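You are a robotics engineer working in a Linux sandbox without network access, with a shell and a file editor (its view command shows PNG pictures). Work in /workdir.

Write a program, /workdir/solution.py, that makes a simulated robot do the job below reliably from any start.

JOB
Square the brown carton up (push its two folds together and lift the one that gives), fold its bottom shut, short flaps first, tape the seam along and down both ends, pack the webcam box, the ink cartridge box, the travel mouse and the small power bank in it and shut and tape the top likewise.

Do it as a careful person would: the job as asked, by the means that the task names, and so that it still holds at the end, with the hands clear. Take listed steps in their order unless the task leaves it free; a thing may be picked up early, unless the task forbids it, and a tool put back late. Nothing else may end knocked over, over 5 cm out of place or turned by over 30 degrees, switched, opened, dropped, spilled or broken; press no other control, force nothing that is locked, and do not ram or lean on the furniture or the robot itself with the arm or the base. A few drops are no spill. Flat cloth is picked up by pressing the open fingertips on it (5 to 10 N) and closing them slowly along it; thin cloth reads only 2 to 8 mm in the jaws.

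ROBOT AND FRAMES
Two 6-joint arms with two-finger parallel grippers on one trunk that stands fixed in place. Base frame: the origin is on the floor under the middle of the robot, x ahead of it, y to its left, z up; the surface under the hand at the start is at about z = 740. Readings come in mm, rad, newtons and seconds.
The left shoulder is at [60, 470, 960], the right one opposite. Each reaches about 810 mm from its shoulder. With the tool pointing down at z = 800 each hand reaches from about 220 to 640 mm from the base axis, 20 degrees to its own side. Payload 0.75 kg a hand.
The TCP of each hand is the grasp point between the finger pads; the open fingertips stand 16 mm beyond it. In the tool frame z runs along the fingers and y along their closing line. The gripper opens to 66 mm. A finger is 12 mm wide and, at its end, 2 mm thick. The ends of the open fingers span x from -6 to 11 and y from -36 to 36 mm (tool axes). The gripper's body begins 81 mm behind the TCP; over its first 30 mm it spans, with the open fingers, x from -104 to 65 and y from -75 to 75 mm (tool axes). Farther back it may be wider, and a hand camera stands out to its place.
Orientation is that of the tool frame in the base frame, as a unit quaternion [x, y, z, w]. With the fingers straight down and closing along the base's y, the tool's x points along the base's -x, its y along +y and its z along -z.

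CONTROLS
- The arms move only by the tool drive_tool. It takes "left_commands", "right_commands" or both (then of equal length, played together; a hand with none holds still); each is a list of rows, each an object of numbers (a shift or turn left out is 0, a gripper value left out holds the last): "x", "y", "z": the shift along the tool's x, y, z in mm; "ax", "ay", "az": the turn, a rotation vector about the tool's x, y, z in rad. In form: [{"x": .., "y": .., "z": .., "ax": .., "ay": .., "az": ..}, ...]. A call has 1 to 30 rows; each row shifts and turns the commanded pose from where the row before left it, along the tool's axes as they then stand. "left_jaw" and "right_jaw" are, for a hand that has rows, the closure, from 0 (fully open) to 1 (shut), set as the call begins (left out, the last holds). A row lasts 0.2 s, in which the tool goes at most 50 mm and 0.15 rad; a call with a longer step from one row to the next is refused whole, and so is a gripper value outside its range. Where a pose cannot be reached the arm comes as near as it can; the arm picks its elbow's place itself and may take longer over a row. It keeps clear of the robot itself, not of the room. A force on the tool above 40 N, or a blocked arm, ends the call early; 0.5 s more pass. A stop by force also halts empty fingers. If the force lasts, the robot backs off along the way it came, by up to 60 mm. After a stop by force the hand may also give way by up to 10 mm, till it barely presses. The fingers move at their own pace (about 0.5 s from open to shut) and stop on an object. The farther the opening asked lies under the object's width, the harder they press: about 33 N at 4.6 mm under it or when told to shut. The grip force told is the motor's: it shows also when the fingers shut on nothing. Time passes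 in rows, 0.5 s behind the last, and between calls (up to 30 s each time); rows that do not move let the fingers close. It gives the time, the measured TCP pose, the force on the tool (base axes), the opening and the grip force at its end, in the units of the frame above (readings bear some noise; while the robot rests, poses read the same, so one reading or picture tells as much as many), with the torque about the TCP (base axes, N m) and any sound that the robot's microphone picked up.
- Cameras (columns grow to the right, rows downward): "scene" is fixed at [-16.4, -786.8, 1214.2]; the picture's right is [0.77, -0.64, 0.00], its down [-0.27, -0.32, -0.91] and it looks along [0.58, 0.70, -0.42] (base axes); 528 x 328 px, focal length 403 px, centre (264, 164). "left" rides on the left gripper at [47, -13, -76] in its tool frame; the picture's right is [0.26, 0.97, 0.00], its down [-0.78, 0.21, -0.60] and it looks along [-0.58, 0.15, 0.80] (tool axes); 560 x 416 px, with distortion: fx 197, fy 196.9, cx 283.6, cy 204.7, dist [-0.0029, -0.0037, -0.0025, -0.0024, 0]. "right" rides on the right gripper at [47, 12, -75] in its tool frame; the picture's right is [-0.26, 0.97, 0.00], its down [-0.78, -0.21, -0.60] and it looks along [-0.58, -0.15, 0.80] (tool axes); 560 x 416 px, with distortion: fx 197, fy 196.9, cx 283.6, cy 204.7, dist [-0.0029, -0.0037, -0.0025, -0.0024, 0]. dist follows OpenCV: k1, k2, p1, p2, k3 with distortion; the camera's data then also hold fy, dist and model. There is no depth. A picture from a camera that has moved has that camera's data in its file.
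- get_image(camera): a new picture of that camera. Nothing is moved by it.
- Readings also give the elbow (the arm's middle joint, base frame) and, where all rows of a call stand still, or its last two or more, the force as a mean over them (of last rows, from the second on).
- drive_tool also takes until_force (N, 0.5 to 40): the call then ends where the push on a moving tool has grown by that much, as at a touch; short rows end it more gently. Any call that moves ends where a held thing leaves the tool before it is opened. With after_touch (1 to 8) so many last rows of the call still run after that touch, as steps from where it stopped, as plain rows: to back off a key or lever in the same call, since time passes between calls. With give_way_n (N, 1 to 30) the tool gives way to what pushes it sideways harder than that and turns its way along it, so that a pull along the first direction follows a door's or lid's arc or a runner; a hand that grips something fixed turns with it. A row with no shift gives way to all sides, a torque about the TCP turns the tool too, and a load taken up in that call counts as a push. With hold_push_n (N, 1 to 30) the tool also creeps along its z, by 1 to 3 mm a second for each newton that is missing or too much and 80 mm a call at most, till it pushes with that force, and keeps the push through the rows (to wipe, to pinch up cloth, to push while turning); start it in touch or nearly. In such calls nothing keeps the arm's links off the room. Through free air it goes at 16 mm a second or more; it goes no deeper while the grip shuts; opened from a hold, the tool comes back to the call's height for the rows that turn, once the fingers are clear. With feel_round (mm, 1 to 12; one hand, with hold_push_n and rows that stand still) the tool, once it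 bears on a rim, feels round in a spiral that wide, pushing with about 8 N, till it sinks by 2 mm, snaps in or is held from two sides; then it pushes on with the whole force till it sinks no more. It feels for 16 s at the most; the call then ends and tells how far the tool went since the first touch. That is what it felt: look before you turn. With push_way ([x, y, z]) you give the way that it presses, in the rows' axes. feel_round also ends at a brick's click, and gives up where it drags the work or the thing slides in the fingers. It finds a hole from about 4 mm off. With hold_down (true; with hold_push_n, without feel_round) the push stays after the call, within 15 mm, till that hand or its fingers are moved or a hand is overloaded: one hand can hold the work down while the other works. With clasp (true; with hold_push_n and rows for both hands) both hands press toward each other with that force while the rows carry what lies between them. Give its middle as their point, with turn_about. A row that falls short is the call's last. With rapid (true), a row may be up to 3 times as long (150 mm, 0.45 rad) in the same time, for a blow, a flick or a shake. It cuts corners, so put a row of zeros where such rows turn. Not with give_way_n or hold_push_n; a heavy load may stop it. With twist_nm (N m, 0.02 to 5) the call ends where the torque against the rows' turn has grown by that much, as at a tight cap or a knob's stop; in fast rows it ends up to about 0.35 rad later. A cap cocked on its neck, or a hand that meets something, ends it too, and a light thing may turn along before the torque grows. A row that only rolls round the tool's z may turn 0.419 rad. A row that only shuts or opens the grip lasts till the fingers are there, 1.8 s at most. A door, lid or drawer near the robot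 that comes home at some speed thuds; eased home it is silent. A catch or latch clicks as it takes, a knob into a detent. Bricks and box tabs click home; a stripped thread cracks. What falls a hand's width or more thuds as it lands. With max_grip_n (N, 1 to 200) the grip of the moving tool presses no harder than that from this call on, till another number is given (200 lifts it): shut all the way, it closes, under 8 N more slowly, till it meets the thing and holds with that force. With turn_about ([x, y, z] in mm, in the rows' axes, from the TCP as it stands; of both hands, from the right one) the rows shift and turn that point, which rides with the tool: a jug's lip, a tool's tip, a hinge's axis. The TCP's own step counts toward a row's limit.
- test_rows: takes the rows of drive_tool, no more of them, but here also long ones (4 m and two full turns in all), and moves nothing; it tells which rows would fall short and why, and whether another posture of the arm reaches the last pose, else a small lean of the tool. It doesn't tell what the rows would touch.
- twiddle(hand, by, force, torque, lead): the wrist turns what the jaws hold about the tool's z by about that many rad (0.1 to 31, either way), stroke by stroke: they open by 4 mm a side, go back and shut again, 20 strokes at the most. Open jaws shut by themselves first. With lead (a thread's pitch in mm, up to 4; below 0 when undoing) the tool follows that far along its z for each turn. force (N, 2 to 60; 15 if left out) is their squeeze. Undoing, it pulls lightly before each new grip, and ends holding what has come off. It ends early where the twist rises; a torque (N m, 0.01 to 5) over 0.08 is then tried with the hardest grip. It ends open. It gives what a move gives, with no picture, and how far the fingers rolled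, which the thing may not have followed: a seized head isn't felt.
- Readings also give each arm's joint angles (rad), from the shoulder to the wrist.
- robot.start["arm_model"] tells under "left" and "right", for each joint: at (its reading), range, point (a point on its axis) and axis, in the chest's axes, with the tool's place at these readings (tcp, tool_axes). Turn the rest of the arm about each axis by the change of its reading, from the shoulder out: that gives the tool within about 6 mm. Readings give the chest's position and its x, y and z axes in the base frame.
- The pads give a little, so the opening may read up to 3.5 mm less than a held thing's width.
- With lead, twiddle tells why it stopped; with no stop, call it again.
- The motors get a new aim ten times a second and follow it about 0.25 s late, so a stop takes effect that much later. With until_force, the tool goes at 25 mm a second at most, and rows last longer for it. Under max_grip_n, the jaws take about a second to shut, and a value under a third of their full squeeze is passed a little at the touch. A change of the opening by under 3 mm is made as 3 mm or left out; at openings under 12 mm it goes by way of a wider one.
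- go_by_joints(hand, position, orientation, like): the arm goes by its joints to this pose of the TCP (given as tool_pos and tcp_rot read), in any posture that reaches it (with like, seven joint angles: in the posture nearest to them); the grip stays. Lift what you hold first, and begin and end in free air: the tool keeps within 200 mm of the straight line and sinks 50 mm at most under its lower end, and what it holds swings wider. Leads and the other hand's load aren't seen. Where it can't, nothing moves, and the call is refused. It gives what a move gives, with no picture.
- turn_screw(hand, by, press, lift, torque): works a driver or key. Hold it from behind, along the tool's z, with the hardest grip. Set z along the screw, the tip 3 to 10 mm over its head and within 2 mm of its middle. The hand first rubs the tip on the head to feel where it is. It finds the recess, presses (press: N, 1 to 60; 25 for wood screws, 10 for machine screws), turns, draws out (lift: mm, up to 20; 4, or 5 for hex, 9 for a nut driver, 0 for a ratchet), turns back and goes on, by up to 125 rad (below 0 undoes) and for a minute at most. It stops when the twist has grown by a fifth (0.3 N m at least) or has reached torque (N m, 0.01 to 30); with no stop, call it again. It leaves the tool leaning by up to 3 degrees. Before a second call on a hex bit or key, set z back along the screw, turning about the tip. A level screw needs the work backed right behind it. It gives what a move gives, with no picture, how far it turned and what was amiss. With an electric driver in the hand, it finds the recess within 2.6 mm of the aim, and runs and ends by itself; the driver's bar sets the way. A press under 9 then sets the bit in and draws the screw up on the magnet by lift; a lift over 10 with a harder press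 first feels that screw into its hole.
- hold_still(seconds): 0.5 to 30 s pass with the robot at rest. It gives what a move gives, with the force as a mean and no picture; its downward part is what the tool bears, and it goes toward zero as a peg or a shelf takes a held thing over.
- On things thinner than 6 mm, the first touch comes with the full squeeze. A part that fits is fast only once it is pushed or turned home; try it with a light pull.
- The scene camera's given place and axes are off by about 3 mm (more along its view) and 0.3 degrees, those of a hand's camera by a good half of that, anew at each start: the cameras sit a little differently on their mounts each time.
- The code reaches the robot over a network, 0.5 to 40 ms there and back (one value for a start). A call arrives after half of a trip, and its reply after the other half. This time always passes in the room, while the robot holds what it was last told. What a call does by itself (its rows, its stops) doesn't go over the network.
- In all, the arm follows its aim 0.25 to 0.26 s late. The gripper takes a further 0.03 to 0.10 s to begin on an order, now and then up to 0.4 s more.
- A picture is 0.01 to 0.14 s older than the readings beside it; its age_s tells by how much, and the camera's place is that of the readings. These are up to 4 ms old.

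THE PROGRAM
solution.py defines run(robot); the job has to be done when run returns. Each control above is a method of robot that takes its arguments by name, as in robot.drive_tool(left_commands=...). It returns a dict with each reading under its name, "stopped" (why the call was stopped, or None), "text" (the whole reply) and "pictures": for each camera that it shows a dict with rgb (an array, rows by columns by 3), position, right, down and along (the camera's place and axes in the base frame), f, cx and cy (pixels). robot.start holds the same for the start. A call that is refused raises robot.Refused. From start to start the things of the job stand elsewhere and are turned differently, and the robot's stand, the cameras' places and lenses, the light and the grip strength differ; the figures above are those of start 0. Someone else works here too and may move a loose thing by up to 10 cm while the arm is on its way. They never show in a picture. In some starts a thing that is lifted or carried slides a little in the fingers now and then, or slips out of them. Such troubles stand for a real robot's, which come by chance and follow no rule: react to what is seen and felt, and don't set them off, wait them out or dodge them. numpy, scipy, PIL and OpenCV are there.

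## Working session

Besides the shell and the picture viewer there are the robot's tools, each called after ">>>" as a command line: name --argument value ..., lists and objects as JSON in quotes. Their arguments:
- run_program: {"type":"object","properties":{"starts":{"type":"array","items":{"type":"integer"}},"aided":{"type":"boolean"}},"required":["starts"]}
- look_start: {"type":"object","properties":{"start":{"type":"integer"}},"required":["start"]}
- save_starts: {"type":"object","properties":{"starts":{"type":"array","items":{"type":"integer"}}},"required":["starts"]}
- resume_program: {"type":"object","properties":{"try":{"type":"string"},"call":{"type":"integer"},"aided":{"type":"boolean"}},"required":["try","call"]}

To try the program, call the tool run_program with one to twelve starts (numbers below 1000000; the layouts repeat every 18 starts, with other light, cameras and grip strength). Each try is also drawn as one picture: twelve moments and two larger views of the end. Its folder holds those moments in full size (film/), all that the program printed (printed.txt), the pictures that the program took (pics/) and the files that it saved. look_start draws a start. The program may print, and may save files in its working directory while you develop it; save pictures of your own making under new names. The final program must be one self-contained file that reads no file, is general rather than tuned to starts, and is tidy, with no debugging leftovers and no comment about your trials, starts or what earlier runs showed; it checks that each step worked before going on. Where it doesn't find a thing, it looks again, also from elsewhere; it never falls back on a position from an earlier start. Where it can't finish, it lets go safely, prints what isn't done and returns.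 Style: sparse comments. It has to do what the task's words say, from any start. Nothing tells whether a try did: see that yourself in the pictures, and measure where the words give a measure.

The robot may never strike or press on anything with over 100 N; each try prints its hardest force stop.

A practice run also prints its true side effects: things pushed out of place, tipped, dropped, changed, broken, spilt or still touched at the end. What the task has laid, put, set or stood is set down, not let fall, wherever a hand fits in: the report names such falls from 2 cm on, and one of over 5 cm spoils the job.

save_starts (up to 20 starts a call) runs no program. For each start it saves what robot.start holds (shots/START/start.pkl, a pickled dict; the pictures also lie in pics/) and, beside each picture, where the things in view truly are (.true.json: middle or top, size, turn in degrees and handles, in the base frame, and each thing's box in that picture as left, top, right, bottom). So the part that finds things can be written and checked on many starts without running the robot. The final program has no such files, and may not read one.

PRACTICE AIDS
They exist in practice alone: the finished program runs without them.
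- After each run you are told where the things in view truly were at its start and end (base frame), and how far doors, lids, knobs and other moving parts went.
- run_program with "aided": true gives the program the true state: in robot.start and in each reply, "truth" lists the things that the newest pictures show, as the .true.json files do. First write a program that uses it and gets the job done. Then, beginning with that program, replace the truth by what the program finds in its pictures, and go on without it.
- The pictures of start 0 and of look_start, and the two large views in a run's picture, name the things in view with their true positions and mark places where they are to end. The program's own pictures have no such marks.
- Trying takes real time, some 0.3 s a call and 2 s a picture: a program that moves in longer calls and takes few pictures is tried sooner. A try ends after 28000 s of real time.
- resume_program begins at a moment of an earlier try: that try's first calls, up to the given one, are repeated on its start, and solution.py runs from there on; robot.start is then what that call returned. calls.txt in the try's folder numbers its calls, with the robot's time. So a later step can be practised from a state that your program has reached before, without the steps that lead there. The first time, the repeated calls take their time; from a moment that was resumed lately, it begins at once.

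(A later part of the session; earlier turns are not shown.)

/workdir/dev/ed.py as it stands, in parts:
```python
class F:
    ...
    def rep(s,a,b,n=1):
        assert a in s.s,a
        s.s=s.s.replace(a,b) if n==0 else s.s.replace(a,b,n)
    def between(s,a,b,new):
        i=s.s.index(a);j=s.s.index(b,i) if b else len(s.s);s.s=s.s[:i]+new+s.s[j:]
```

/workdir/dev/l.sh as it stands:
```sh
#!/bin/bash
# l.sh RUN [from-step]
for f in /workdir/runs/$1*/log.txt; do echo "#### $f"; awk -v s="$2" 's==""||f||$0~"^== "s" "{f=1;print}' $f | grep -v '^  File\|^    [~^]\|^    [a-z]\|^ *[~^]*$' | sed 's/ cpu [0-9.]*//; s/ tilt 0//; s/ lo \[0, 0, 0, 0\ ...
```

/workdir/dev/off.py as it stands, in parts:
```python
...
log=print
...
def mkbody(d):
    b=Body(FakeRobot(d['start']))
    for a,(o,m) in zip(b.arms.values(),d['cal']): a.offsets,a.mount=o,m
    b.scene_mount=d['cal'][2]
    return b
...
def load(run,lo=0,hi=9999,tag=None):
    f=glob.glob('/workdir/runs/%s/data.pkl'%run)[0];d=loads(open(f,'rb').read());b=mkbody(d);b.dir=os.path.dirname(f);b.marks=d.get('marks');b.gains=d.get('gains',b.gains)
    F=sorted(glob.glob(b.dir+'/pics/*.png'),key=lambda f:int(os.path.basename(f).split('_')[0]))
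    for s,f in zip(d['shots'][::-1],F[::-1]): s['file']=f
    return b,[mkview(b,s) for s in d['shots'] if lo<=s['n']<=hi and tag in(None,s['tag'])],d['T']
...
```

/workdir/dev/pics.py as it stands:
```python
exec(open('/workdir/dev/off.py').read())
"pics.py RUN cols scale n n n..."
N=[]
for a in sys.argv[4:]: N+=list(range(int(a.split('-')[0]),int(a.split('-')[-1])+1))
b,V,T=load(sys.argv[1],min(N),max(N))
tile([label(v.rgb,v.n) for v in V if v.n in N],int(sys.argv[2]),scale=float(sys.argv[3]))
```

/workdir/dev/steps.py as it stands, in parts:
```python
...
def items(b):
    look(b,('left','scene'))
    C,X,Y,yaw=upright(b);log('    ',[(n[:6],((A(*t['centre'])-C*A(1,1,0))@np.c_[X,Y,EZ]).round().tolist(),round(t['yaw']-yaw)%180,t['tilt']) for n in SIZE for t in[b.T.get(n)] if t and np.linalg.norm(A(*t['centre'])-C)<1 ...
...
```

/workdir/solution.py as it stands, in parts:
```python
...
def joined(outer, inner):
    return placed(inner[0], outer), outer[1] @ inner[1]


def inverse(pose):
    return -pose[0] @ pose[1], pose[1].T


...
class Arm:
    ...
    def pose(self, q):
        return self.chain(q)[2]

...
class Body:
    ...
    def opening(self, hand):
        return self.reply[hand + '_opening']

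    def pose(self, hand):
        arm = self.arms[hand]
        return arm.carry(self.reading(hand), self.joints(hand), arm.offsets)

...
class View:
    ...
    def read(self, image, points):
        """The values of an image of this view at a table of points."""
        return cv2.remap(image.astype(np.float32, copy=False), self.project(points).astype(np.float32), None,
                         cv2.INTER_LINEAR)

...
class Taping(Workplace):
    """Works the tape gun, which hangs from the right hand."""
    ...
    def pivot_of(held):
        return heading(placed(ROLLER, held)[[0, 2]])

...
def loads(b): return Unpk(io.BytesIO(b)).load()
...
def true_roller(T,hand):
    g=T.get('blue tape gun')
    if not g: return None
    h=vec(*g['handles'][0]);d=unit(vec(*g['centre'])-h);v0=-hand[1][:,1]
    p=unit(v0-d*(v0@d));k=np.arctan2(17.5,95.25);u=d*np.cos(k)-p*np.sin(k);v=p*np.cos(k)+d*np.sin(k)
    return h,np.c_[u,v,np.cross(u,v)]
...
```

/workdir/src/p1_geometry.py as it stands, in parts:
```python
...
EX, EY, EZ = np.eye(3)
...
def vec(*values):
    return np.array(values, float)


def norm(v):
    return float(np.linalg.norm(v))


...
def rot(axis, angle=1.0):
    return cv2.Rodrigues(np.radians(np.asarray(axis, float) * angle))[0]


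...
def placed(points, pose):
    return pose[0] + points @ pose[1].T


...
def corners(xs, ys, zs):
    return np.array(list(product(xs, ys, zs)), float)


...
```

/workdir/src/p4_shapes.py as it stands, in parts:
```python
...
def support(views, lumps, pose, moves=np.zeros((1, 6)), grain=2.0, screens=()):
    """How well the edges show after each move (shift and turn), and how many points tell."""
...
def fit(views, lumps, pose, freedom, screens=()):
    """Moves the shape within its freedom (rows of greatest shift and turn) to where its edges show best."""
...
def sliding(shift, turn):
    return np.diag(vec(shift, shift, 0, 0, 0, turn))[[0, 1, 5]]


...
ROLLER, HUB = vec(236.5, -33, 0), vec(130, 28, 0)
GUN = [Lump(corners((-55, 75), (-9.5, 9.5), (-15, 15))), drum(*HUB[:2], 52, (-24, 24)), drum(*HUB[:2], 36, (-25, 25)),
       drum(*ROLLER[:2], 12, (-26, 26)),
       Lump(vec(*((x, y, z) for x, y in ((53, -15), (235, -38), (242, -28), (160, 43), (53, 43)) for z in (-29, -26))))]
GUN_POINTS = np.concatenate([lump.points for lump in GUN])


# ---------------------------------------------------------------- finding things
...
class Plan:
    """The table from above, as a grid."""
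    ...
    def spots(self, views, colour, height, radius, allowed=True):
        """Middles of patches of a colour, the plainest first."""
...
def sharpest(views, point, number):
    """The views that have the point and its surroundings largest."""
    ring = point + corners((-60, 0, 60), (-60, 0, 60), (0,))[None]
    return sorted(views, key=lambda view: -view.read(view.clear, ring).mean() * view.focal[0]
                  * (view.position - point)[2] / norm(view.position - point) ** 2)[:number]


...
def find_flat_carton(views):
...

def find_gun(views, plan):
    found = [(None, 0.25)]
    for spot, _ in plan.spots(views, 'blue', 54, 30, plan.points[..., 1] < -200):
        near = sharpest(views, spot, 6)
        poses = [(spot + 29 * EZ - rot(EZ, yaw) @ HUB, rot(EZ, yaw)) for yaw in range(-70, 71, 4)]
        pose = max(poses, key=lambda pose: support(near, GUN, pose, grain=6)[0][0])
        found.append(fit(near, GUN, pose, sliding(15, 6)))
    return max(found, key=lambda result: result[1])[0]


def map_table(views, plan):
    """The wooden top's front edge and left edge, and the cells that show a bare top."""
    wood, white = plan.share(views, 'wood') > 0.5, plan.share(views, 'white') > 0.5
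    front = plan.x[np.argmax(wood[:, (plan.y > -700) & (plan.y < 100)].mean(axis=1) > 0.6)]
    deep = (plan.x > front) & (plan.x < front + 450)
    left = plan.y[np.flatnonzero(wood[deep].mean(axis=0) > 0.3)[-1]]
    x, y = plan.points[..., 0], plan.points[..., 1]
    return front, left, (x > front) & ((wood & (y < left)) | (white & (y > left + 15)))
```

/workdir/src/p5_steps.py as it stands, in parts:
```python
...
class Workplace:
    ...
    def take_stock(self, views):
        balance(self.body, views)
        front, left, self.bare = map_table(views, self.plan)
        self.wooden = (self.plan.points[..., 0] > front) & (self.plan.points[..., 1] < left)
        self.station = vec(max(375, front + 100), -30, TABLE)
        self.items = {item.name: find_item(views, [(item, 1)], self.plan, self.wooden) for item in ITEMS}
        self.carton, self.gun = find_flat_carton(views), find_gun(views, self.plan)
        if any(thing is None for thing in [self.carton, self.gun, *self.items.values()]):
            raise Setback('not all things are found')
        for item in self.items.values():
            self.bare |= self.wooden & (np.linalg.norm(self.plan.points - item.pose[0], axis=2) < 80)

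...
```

```bash
cd /workdir; export OMP_NUM_THREADS=1 OPENBLAS_NUM_THREADS=1; grep -h 'hang piv' runs/08[25]_*/log.txt | sed 's/.*hang piv//' | tr -s ' ' | tr '\n' ';' | cut -c1-2500; echo; for s in 54; do dev/l.sh 085_start$s | grep 'roll \[124,-[34]' | cut -c1-120; done; for f in runs/085_*/log.txt; do echo -n "${f:14:2}: "; dev/l.sh $(basename $(dirname $f)) | grep 'roll \[124,-[34]' | head -6 | sed 's/.*roll \[124,\([-0-9]*\),\([-0-9]*\),\[\([-0-9]*\)[^ ]* \([^ ]*\) .*err true \(\[[^]]*\]\).*/\1 L\2 F\3 \4 \5;/' | tr -d '.' | tr '\n' ' '; echo; done; cat dev/faces.py; python dev/faces.py 085_start54
```

```text
 53 [29. 2. -6.] F 32.3; 48 [37. 2. -9.] F 32.5; 51 [36. 0. -6.] F 30.5; 52 [36. 3. -1.] F 33.1; 49 [36. 3. -5.] F 32.0; 49 [36. 3. -6.] F 32.6; 50 [36. 4. -4.] F 32.4; 51 [37. 3. 0.] F 32.1; 50 [36. 3. -4.] F 32.7; 43 [40. 7. 0.] F 24.7; 53 [31. 7. -2.] F 24.8; 48 [40. 7. -3.] F 25.1; 47 [36. 2. -9.] F 29.6; 48 [38. 2. -9.] F 29.7; 49 [35. 1. -9.] F 33.0; 46 [ 34. 0. -11.] F 32.4; 50 [34. -6. -5.] F 32.8; 51 [32. -6. -4.] F 32.0; 52 [34. -2. -5.] F 32.5; 50 [35. -2. -7.] F 32.2; 48 [35. -2. -8.] F 32.0; 53 [33. -2. -3.] F 32.5; 43 [39. 3. -7.] F 23.3; 46 [37. -2. -7.] F 31.6; 47 [ 36. -1. -10.] F 31.5; 50 [31. -5. -4.] F 32.3; 51 [32. -5. -3.] F 32.5; 47 [36. 1. -9.] F 24.3; 5 [44. 1. -2.] F 24.0; 47 [38. 1. -9.] F 19.3; 45 [ 40. 5. -15.] F 20.2; 46 [ 40. 5. -15.] F 19.9; 44 [ 41. 5. -16.] F 19.7; 45 [ 40. 5. -15.] F 19.9; 47 [ 38. 5. -12.] F 20.7; 50 [36. -0. -6.] F 30.8; 46 [ 37. -0. -10.] F 31.4; 55 [30. 3. -1.] F 32.6; 50 [34. 3. -4.] F 32.0; 54 [29. -2. -1.] F 27.9; 51 [31. -2. -4.] F 27.7; 46 [40. 6. -3.] F 25.0; 47 [39. 6. -3.] F 24.9; 47 [ 36. 1. -11.] F 32.9; 47 [ 37. 2. -11.] F 32.2; 50 [30. 2. -4.] F 22.8; 53 [31. 2. 12.] F 23.0; 4 [45. 3. -3.] F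 28.8; 48 [37. 1. -7.] F 23.2; 49 [34. 1. -7.] F 24.2; 49 [38. 3. -7.] F 32.5; 48 [37. 3. -8.] F 32.9; 51 [32. -1. -2.] F 25.7; 53 [26. -1. -0.] F 25.5; 31 [41. -2. -4.] F 26.3; 25 [41. -3. -5.] F 26.5; 48 [ 35. -3. -10.] F 25.6; 16 [41. -3. -8.] F 26.3; 49 [38. -3. -9.] F 25.6;

 303 409s roll [124,-48,-10,[-5.0,0.0]] - [112. 3. -44.] op 23.0  err true [125. -1. -47.] box [0. 3.] 0.0
 311 416s roll [124,-48,-10,[-6.0,0.0]] - [106. 1. -42.] op 23.6  err true [127. -3. -46.] box [2. 2.] -0.7
 320 424s roll [124,-48,-10,[-8.0,0.0]] - [ 98. 2. -41.] op 24.4  err true [126. 6. -45.] box [5. 9.] -0.4
 328 432s roll [124,-48,-10,[-10.0,0.0]] - [ 96. 5. -39.] op 24.6  err true [128. -4. -46.] box [-2. -4.] -0.6
 433 568s roll [124,-48,-14,[-5.0,0.0]] - [114. 4. -44.] op 22.8  err true [125. -0. -50.] box [1. 2.] 0.1
 441 575s roll [124,-48,-14,[-6.0,0.0]] - [108. 2. -42.] op 23.2  err true [125. -2. -48.] box [2. 2.] -0.8
 450 583s roll [124,-48,-14,[-8.0,0.0]] - [102. 4. -41.] op 24.4  err true [126. 4. -48.] box [5. 8.] -0.5
 460 592s roll [124,-48,-14,[-10.0,0.0]] - [ 98. 5. -37.] op 24.4  err true [126. -7. -47.] box [-3. -4.] -0.2
 576 745s roll [124,-48,-6,[-5.0,0.0]] - [111. 3. -44.] op 22.8  err true [126. -1. -44.] box [2. 3.] -0.0
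 585 753s roll [124,-48,-6,[-6.0,0.0]] - [107. 5. -40.] op 23.6  err true [127. 3. -43.] box [1. 3.] 0.2
 593 760s roll [124,-48,-6,[-8.0,0.0]] - [ 99. 5. -42.] op 24.2  err true [127. 7. -46.] box [ 5. 10.] 0.4
 602 768s roll [124,-48,-6,[-10.0,0.0]] - [ 94. 5. -41.] op 24.8  err true [126. -5. -46.] box [-3. -4.] 0.4
 707 906s roll [124,-48,-10,[-5.0,0.0]] rip [111. 2. -43.] op 23.0  err true [125. -2. -46.] box [2. 3.] -0.2
 1093 1396s roll [124,-35,-22,[-5.0,0.0]] - [118. -2. -39.] op 22.4  err true [126. -3. -40.] box [2. 1.] 0.8
 1102 1403s roll [124,-35,-22,[-6.0,0.0]] rip [107. -1. -46.] op 23.6  err true [126. 1. -55.] box [1. 2.] 1.9
54: -48 L-10 F-5 - [125 -1 -47]; -48 L-10 F-6 - [127 -3 -46]; -48 L-10 F-8 - [126 6 -45]; -48 L-10 F-10 - [128 -4 -46]; -48 L-14 F-5 - [125 -0 -50]; -48 L-14 F-6 - [125 -2 -48]; 
56: -48 L-2 F-5 rip [126 1 -48]; -35 L-26 F-5 rip,snap,rip [125 -7 -52]; 
57: -48 L6 F-5 rip [127 -2 -49]; -35 L-14 F-5 rip [126 -0 -34]; 
59: -48 L-6 F-5 - [127 -1 -55]; -48 L-6 F-6 rip [127 1 -52]; -35 L-6 F-5 rip,snap,rip [128 -1 -53]; 
60: -48 L-22 F-5 - [125 2 -54]; -48 L-22 F-6 rip [126 -1 -53]; -35 L-22 F-5 rip [126 2 -40]; 
63: -48 L-10 F-5 rip [126 3 -49]; -35 L-26 F-5 rip [125 -2 -40]; 
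67: -48 L-6 F-5 - [127 0 -48]; -48 L-6 F-6 rip [126 -1 -48]; -35 L-26 F-5 - [126 0 -34]; -35 L-26 F-6 - [125 7 -38]; -35 L-26 F-8 rip [126 9 -52]; 
68: 
71: -48 L-2 F-5 rip [127 -2 -47]; -35 L-18 F-5 rip [127 -5 -35]; 
73: -48 L2 F-5 rip [126 1 -49]; -35 L-22 F-5 rip [126 -3 -48]; 
76: -48 L-2 F-5 rip [126 5 -52]; -35 L-18 F-5 rip [126 5 -44]; 
82: -48 L-30 F-5 - [126 -1 -55]; -48 L-30 F-6 - [126 -4 -63]; -48 L-30 F-8 - [126 2 -64]; -48 L-30 F-10 - [127 -16 -72]; -48 L-18 F-5 rip [126 3 -44]; -35 L-18 F-5 - [126 -0 -33]; 
exec(open('/workdir/dev/off.py').read())
"faces.py RUN[:n,n] ...  unfolded far wall/top/near wall from each view at tape marks (or at calls n)"
def faces(c):
    y=np.arange(-80,81,1.)
    g=lambda P:placed(P,c.pose)+50.5*EZ
    far=np.array([[(113,b,z) for z in np.arange(-101,0,1.)] for b in y]);top=np.array([[(x,b,3) for x in np.arange(112,-112,-1.)] for b in y]);near=np.array([[(-113,b,z) for z in np.arange(0,-101,-1.)] for b in y])
    return [(g(P),c.pose[1]@n) for P,n in((far,EX),(top,EZ),(near,-EX))]
def strip(v,c):
    out=[]
    for P,n in faces(c):
        ok=unit(v.position-P[80,50])@n>0.08
        out.append(v.read(v.rgb,P)*ok*(0.5+0.5*v.read(v.clear,P))[...,None])
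    return np.clip(255*(np.concatenate(out,axis=1)*v.gain/200)**0.7,0,255).astype(np.uint8)
if __name__=='__main__':
  ims=[]
  for a in sys.argv[1:]:
    run=a.split(':')[0];M=load(run,0,0)[0].marks
    for n in (map(int,a.split(':')[1].split(',')) if ':' in a else [m['n'] for m in M if m['what']=='tape']):
        m=min(M,key=lambda m:abs(m['n']-n));b,V,T=load(run,n-2,n)
        ims+=[label(strip(v,m['carton']),'%s %d %s'%(run[-2:],v.n,v.camera[0])) for v in V]
  tile(ims,3)
```

View /workdir/v/a.png

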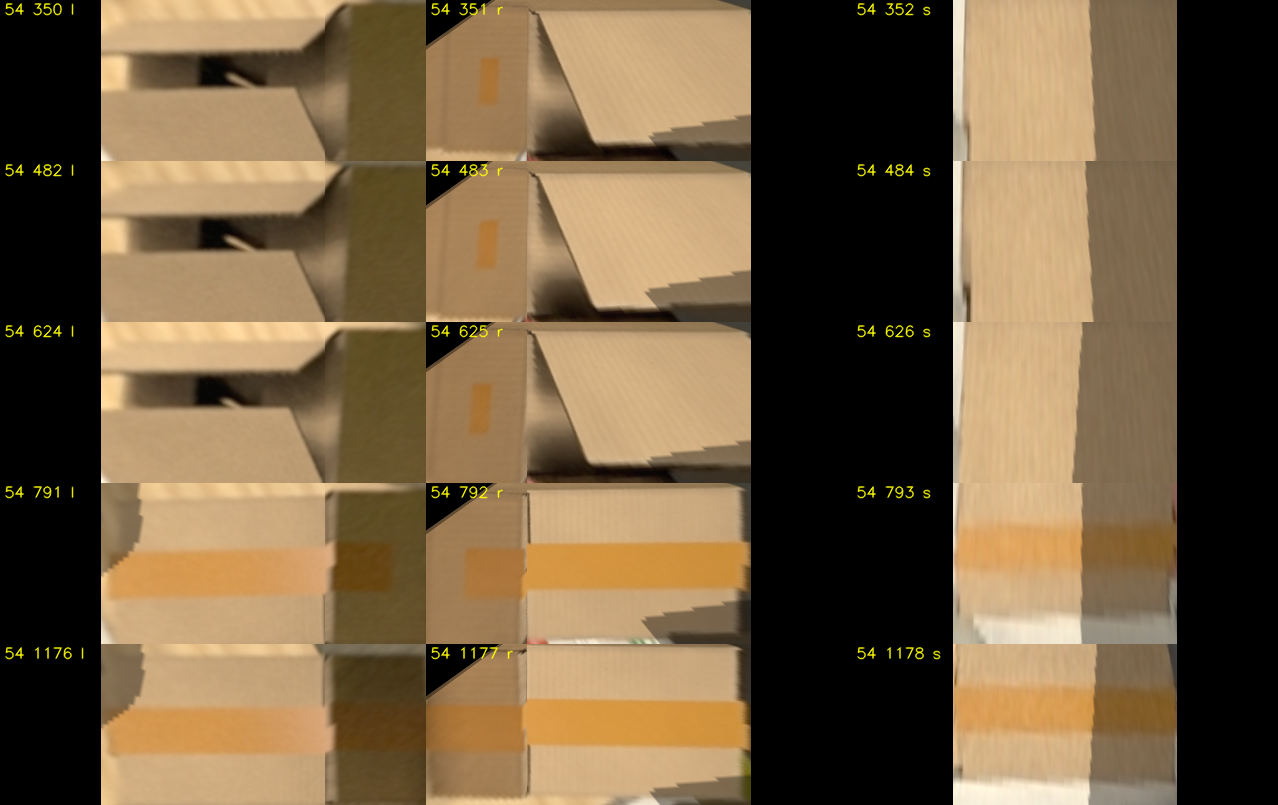

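```bash
cd /workdir; export OMP_NUM_THREADS=1 OPENBLAS_NUM_THREADS=1; dev/l.sh 085_start67 seal2 | grep -v '^ b ' | grep -B14 -A3 'stopped in' | cut -c1-150; dev/l.sh 085_start82 seal2 | grep -B12 -A9 'stopped in' | cut -c1-150; python dev/pics.py 085_start67 3 0.8 724-726 742-744
```

```text
 685 852s gun q 0.56 seen [36. 1. 30.] was [36. -2. 28.] piv 46/47 lean -0 side 5  err true [36. 9. 32.] box [4. 1.] -0.5
 688 856s roll [35,12,0,[0,-15]] rip [42. 4. 10.] op 21.8
 !! 689 857.8 ['heard: rip,rip']
 689 858s roll [-39,12,0,[0,-15]] rip,rip [-26. 6. 10.] op 21.8
 691 858s gun q 0.55 seen [-26. -1. 7.] was [-26. 7. 10.] piv 47/44 lean 2 side -3  err true [-29. 10. 13.] box [ 4. -0.] -0.0
 692 860s roll [-100,12,0,[0,-15]] rip [-86. -0. 7.] op 21.8
 693 861s roll [-119.0,12,0,[0,-15]] rip [-116. -9. -2.] op 22.1
 698 871s gun q 0.51 seen [-140. -3. 11.] was [-143. -2. 12.] piv 44/44 lean 69 side 4  err true [-144. 2. 10.] box [3. 0.] -0.7
 704 882s roll [-124,-14,68,[7.0,0.0]] rip [-110. -3. -15.] op 23.5  err true [-123. 1. -35.] box [3. 0.] -0.1
 706 883s roll [-124,-30.0,68,[7.0,0.0]] - [-109. 0. -24.] op 23.5  err true [-124. 3. -45.] box [3. 1.] 0.1
 !! 712 888.9 ['heard: snap,rip']
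 712 889s roll [-124,-30,68,[8.0,0.0]] snap,rip [-108. -3. -36.] op 23.5  err true [-124. -2. -59.] box [3. 1.] -0.0
 714 890s roll [-124,-46.0,68,[8.0,0.0]] - [-107. 1. -35.] op 23.8  err true [-124. -2. -58.] box [2. 1.] 0.0
 !! 719 896.9 ['heard: snap']
 !! 723 908.7 stopped in row 19 (right hand): the held thing left the tool; the commanded pose is now th []
 723 909s SETBACK stopped in row 19 (right hand): the held thing left the tool; the commanded pose @ shut:1866 seal:2065 seal:1808 return_gun:1789 tra
 736 926s locate q 0.48 [356.4 -57.7 792.4] yaw -29.1 sh 90 up [90,90,90,90] lo [90,90,90,90]  err [-0. -4.4] -0.8
 736 926s tape [76,212,120]
== tidy call 740 clock 929.5 real 1446
 !! 936 1228.1 ['heard: rip,rip']
 936 1228s roll [-39,12,0,[0,-15]] rip,rip [-22. 3. 14.] op 21.6
 938 1228s gun q 0.52 seen [-21. -5. 8.] was [-22. 3. 14.] piv 48/46 lean 3 side 0  err true [-20. -3. 13.] box [-1. 0.] 1.4
 939 1230s roll [-100,12,0,[0,-15]] rip [-83. -1. 9.] op 21.6
 940 1232s roll [-122.0,12,0,[0,-15]] rip [-104. -0. 8.] op 21.6  err true [-101. -1. 13.] box [-1. 0.] 1.4
 947 1242s gun q 0.51 seen [-144. 7. 8.] was [-143. 1. 8.] piv 46/48 lean 64 side 4  err true [-144. 1. 8.] box [-1. 1.] 1.4
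 953 1253s roll [-124,-14,64,[6.0,0.0]] rip [-118. -0. -19.] op 22.1  err true [-124. -6. -27.] box [-2. 1.] 1.3
 955 1254s roll [-124,-29.0,64,[6.0,0.0]] - [-116. 0. -25.] op 22.3  err true [-124. -8. -34.] box [-2. 1.] 1.3
 960 1259s roll [-124,-30,64,[7.0,0.0]] rip [-114. -2. -38.] op 22.8  err true [-123. -7. -49.] box [-2. 2.] 1.5
 !! 962 1260.1 ['heard: snap,rip']
 962 1260s roll [-124,-43.0,64,[7.0,0.0]] snap,rip [-112. 1. -45.] op 22.8  err true [-125. -5. -59.] box [-2. 2.] 1.5
 !! 966 1266.0 ['heard: snap']
 !! 970 1279.2 stopped in row 26 (right hand): the held thing left the tool; the commanded pose is now th []
 970 1279s SETBACK stopped in row 26 (right hand): the held thing left the tool; the commanded pose @ shut:1866 seal:2065 seal:1808 return_gun:1789 tr
 983 1298s locate q 0.45 [362.7 -53.2 792.4] yaw -27.2 sh 90 up [90,90,90,90] lo [90,90,90,90]  err [-3.3 6.3] 1.5
 983 1298s tape [92,212,104]
== tidy call 987 clock 1302.0 real 1898
 991 1306s gun at [ 338.7 -632.3] 15 true [336.0,-635.0,769.0]
 995 1309s gun at [ 338.7 -634.7] 16 true [336.0,-635.0,769.0]
 1019 1356s gun at [ 430. -564.8] 19 true [428.0,-567.0,769.0]
DONE [366.2 -53.9 792.5] yaw -29.4 tilt 3 sh 88 up [90,90,90,90] lo [90,90,90,90]
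end call 1019 clock 1355.8 real 1946
```

View /workdir/v/a.png

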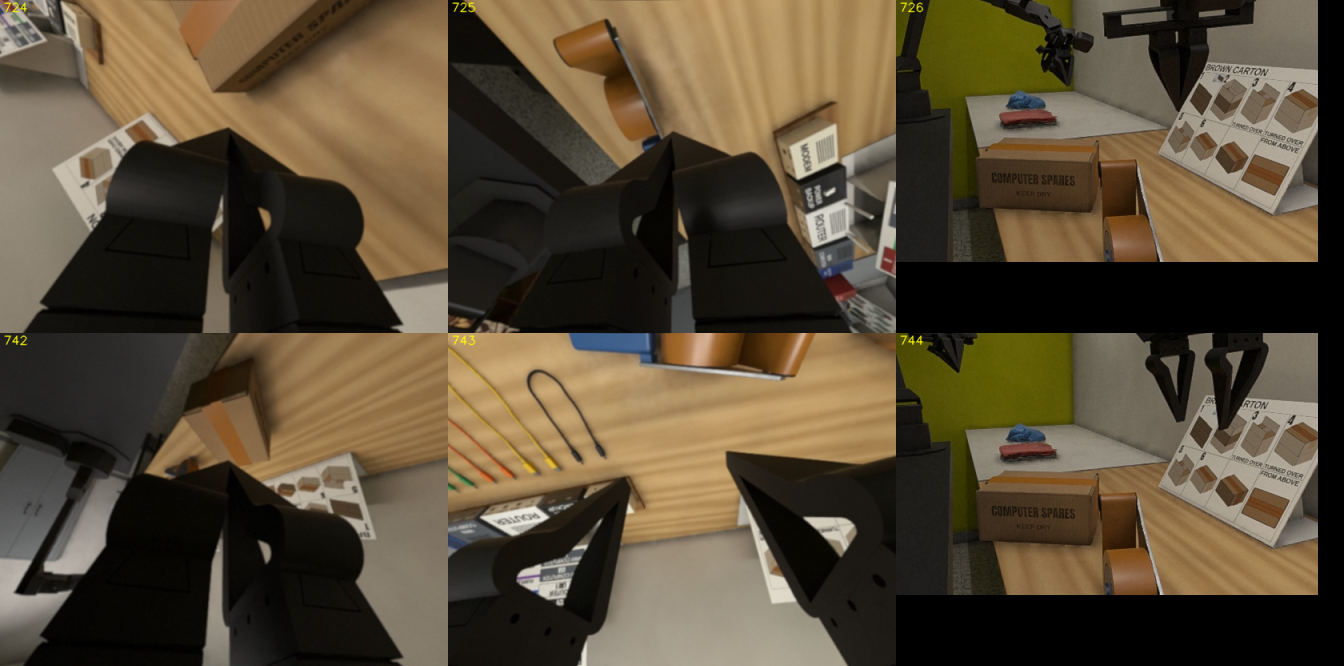

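```bash
cd /workdir; export OMP_NUM_THREADS=1 OPENBLAS_NUM_THREADS=1; sed -n '1789p' runs/085_start67/solution.py; grep -h 'SETBACK.*right hand): the held' runs/0[78]*/log.txt | cut -c1-30,100-200; cat > dev/m12.py <<'EOF'
exec(open('/workdir/dev/off.py').read())
# pinch on the handle (u,w) and pivot along each hold
for f in sorted(glob.glob('/workdir/runs/%s/data.pkl'%sys.argv[1])):
    d=loads(open(f,'rb').read());b=mkbody(d);o=[];seq=[];ln=-99
    for s in d['shots']:
        b.reply=s['reply']
        if s['camera']=='scene' and 'blue tape gun' in s['T'] and 10<b.opening('right')<30:
            h=b.pose('right');g=true_roller(s['T'],h);t=joined(inverse(h),g);p=inverse(t)[0]
            if s['n']-ln>40: seq=[];o.append(seq)
            ln=s['n'];seq.append('%.0f,%.0f/%.0f'%(p[0],p[2],Taping.pivot_of(t)))
    print(f.split('/')[-2][-2:],' | '.join(' '.join([q[0],q[len(q)//2]]+q[-5:][::4]) for q in o))
EOF
python dev/m12.py '085*'; python dev/m12.py '082*'
```

```text
        self.travel(right=way[0])
  716 983s SETBACK stopped in  @ shut:1816 seal:2014 seal:1754 take_gun:1564
  859 1108s SETBACK stopped ine @ shut:1832 seal:2031 seal:1774 return_gun:1758
  723 909s SETBACK stopped in  @ shut:1866 seal:2065 seal:1808 return_gun:1789 travel:943 travel:356
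  970 1279s SETBACK stopped ine @ shut:1866 seal:2065 seal:1808 return_gun:1789 travel:943 travel:356
54 40,-15/45 35,-17/45 35,-17/45 31,-18/44 | 40,-15/46 35,-16/45 35,-16/45 31,-17/44 | 41,-16/44 36,-17/44 36,-17/44 32,-17/42 | 40,-15/45 35,-15/42 38,-12/43 37,-14/36 | 38,-12/47 30,-16/44 30,-12/42 28,-14/39
56 36,-6/50 34,-6/49 29,-5/47 30,-5/46 | 37,-10/46 32,-10/45 31,-9/44 31,-9/44
57 30,-1/55 29,-1/54 32,-4/52 32,-3/51 | 34,-4/50 31,-5/47 34,-7/46 34,-7/46
59 29,-1/54 27,-1/53 26,-0/52 28,-0/53 | 31,-4/51 29,-5/49 28,-4/49 29,-4/50
60 40,-3/46 36,-5/45 36,-7/41 37,-7/37 | 39,-3/47 36,-5/43 38,-6/42 37,-6/42
63 36,-11/47 34,-11/46 35,-9/46 35,-9/46 | 37,-11/47 34,-10/45 35,-9/45 35,-9/44
67 30,-4/50 26,-6/50 26,-9/47 27,-9/43 | 31,12/53 21,10/51 18,7/45 17,6/43
68 45,-3/4 43,-3/6 45,-3/4
71 37,-7/48 34,-7/45 36,-6/41 37,-6/39 | 34,-7/49 33,-6/47 33,-5/42 32,-6/42
73 38,-7/49 37,-7/48 39,-8/48 41,-8/47 | 37,-8/48 35,-8/47 39,-8/47 39,-8/47
76 32,-2/51 29,-1/49 32,-4/46 35,-4/44 | 26,-0/53 25,-0/52 28,-4/50 25,-4/49
82 41,-4/31 43,-5/32 43,-5/32 39,-5/32 | 41,-5/25 32,-9/47 28,-4/45 29,-5/45 | 41,-8/16 36,-9/49 31,-4/46 31,-5/46
55 29,-6/53 25,-7/53 27,-7/53 27,-7/52 | 37,-9/48 35,-9/45 38,-9/44 38,-9/44
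56 36,-6/51 35,-5/47 35,-5/46 36,-4/43
57 36,-1/52 37,-4/49 38,-5/46 38,-4/46 | 36,-5/49 38,-7/44 38,-7/43 38,-8/41 | 36,-6/49 37,-9/44 38,-9/42 37,-8/40 | 36,-4/50 38,-7/46 34,-6/48 35,-7/46 | 37,0/51 35,-0/51 38,-3/51 39,-3/51 | 36,-4/50 34,-5/47 36,-6/47 36,-6/46
60 40,0/43 35,-2/42 40,-4/42 40,-4/42 | 31,-2/53 23,-7/51 22,-8/50 22,-8/50 | 40,-3/48 36,-5/47 39,-7/44 39,-6/43
61 36,-9/47 34,-8/47 36,-8/44 37,-8/41 | 38,-9/48 35,-8/46 37,-9/46 38,-8/44
63 35,-9/49 33,-8/47 35,-7/48 35,-7/48 | 34,-11/46 31,-10/45 32,-10/44 32,-9/43
65 34,-5/50 32,-5/47 29,-5/46 30,-5/44 | 32,-4/51 31,-3/47 28,-3/47 29,-3/45
66 34,-5/52 32,-4/50 30,-4/48 30,-4/48 | 35,-7/50 33,-7/47 33,-7/46 33,-6/46 | 35,-8/48 33,-8/46 32,-8/45 32,-8/44 | 33,-3/53 34,-3/49 32,-3/48 33,-3/47
68 39,-7/43 37,-8/40 41,-9/36 42,-9/33
69 37,-7/46 35,-7/45 30,-7/46 30,-6/45 | 36,-10/47 28,-11/48 21,-10/47 21,-11/47
70 31,-4/50 30,-2/48 29,-1/49 30,-1/48 | 32,-3/51 31,-2/45 28,-0/44 29,-0/43
71 36,-9/47 33,-9/42 37,-7/32 37,-7/29 | 44,-2/5 36,-8/40 36,-8/40 35,-8/39
```

```bash
cd /workdir; export OMP_NUM_THREADS=1 OPENBLAS_NUM_THREADS=1; cp -r src src_0500; cat > /tmp/e.py <<'EOF'
exec(open('dev/ed.py').read())
with F('src/p4_shapes.py') as f:
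    f.rep('''GUN_POINTS = np.concatenate([lump.points for lump in GUN])
''','''GUN_POINTS = np.concatenate([lump.points for lump in GUN])
GUN_RESTS = np.eye(3), rot(EX, -90) @ rot(EZ, -22), rot(EX, 90) @ rot(EZ, 7)
''')
    f.between('def find_gun(','def map_table','''def find_gun(views, plan):
    """The gun's pose, lying flat and pointing ahead, and how well it shows."""
    found = [(None, 0)]
    for spot, _ in plan.spots(views, 'blue', 54, 30, plan.points[..., 1] < -200):
        near = sharpest(views, spot, 6)
        poses = [(spot + 29 * EZ - rot(EZ, yaw) @ HUB, rot(EZ, yaw)) for yaw in range(-70, 71, 4)]
        pose = max(poses, key=lambda pose: support(near, GUN, pose, grain=6)[0][0])
        found.append(fit(near, GUN, pose, sliding(15, 6)))
    return max(found, key=lambda result: result[1])


def find_fallen_gun(views, plan):
    """The same for a gun that points anywhere and may stand on either edge."""
    found, shifts = [(None, 0)], np.c_[corners(range(-72, 73, 8), range(-72, 73, 8), (0,)), np.zeros((361, 3))]
    for (spot, _), rest in product(plan.spots(views, 'blue', 45, 30, plan.points[..., 1] < -150), GUN_RESTS):
        near, guesses = sharpest(views, spot, 4), []
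        for rotation in (rot(EZ, yaw) @ rest for yaw in range(0, 360, 8)):
            origin = spot - rotation @ HUB / 2 * (1, 1, 0) - (GUN_POINTS @ rest[2]).min() * EZ
            scores, count = support(near, GUN, (origin, rotation), shifts, 6)
            guesses.append((scores.max() * count ** 0.5, (origin + shifts[scores.argmax(), :3], rotation)))
        guesses.sort(key=lambda guess: -guess[0])
        found += [fit(near, GUN, pose, sliding(15, 8)) for _, pose in guesses[:2]]
    return max(found, key=lambda result: result[1])


''')
with F('src/p5_steps.py') as f:
    f.rep('''        self.carton, self.gun = find_flat_carton(views), find_gun(views, self.plan)
        if any(thing is None for thing in [self.carton, self.gun, *self.items.values()]):
''','''        self.carton, (self.gun, quality) = find_flat_carton(views), find_gun(views, self.plan)
        if quality < 0.25 or None in [self.carton, *self.items.values()]:
''')
EOF
python /tmp/e.py; cat > dev/m13.py <<'EOF'
exec(open('/workdir/dev/off.py').read())
import re
for f in sorted(glob.glob('/workdir/runs/%s/log.txt'%sys.argv[1])):
    run=f.split('/')[-2];N=[int(n) for n in re.findall(r'(\d+) \d+s (?:gun at|SETBACK the tape gun is not found)',open(f).read())];o=[]
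    for k,n in enumerate(N[:int(sys.argv[2])]):
        b,V,T=load(run,n-2,n);t=V[-1].T.get('blue tape gun')
        for fn in (find_gun,find_fallen_gun)[:1+(k==int(sys.argv[3]))]:
            t0=time.process_time();g,q=fn(V,Plan())
            o.append('%d q%.2f'%(n,q)+(' e%.0f w%.0f'%(norm(placed(vec(96,17.5,0),g)-t['centre']),g[1][2,2]) if g and t else ' -')+(' cpu%.0f'%(time.process_time()-t0) if fn!=find_gun else ''))
    print(run[-2:],', '.join(o))
EOF
python dev/m13.py '085*' 4 2; python dev/m13.py '082*' 3 9
```

```text
54 279 q0.48 e7 w1, 405 q0.48 e8 w1, 550 q0.48 e7 w1, 550 q0.48 e7 w1 cpu11, 678 q0.49 e8 w1
56 283 q0.61 e2 w1, 706 q0.63 e2 w1, 824 q0.61 e4 w1, 824 q0.62 e3 w1 cpu8
57 345 q0.47 e4 w1, 750 q0.48 e4 w1, 850 q0.48 e3 w1, 850 q0.48 e3 w1 cpu9
59 302 q0.46 -, 687 q0.57 e0 w1, 782 q0.56 e1 w1, 782 q0.57 e1 w1 cpu8
60 293 q0.59 e5 w1, 680 q0.62 e5 w1, 785 q0.60 e5 w1, 785 q0.60 e4 w1 cpu10
63 300 q0.62 e2 w1, 653 q0.62 e2 w1, 755 q0.62 e2 w1, 755 q0.62 e2 w1 cpu7
67 233 q0.57 e5 w1, 616 q0.64 e6 w1, 744 q0.07 e102 w1, 744 q0.64 e5 w0 cpu6, 756 q0.10 e145 w1
68 297 q0.55 e3 w1, 412 q0.00 -, 516 q0.00 -, 516 q0.00 - cpu0, 610 q0.00 -
71 258 q0.57 e2 w1, 635 q0.54 e2 w1, 749 q0.54 e2 w1, 749 q0.54 e2 w1 cpu9
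73 298 q0.65 e4 w1, 674 q0.66 e3 w1, 772 q0.65 e4 w1, 772 q0.65 e3 w1 cpu9
76 293 q0.40 e6 w1, 699 q0.53 e6 w1, 815 q0.54 e5 w1, 815 q0.53 e5 w1 cpu5
82 263 q0.43 e6 w1, 401 q0.44 e6 w1, 430 q0.44 e5 w1, 430 q0.45 e5 w1 cpu5, 851 q0.55 e5 w1
55 288 q0.64 e4 w1, 664 q0.64 e4 w1, 761 q0.65 e4 w1
56 292 q0.62 e3 w1
57 323 q0.47 e4 w1, 470 q0.47 e4 w1, 624 q0.49 e3 w1
60 287 q0.60 e6 w1, 644 q0.62 e5 w1, 803 q0.62 e6 w1
61 283 q0.53 e5 w1, 633 q0.58 e3 w1, 737 q0.60 e4 w1
63 325 q0.63 e3 w1, 688 q0.62 e2 w1, 788 q0.63 e3 w1
65 335 q0.57 e2 w1, 702 q0.60 e2 w1, 823 q0.59 e3 w1
66 258 q0.59 e2 w1, 658 q0.60 e2 w1, 771 q0.62 e2 w1
68 335 q0.55 e4 w1
69 261 q0.63 -, 616 q0.61 e2 w1, 726 q0.63 e2 w1
70 287 q0.58 e2 w1, 642 q0.60 e2 w1, 752 q0.60 e1 w1
71 259 q0.54 e3 w1, 625 q0.55 e2 w1, 654 q0.54 e2 w1
```

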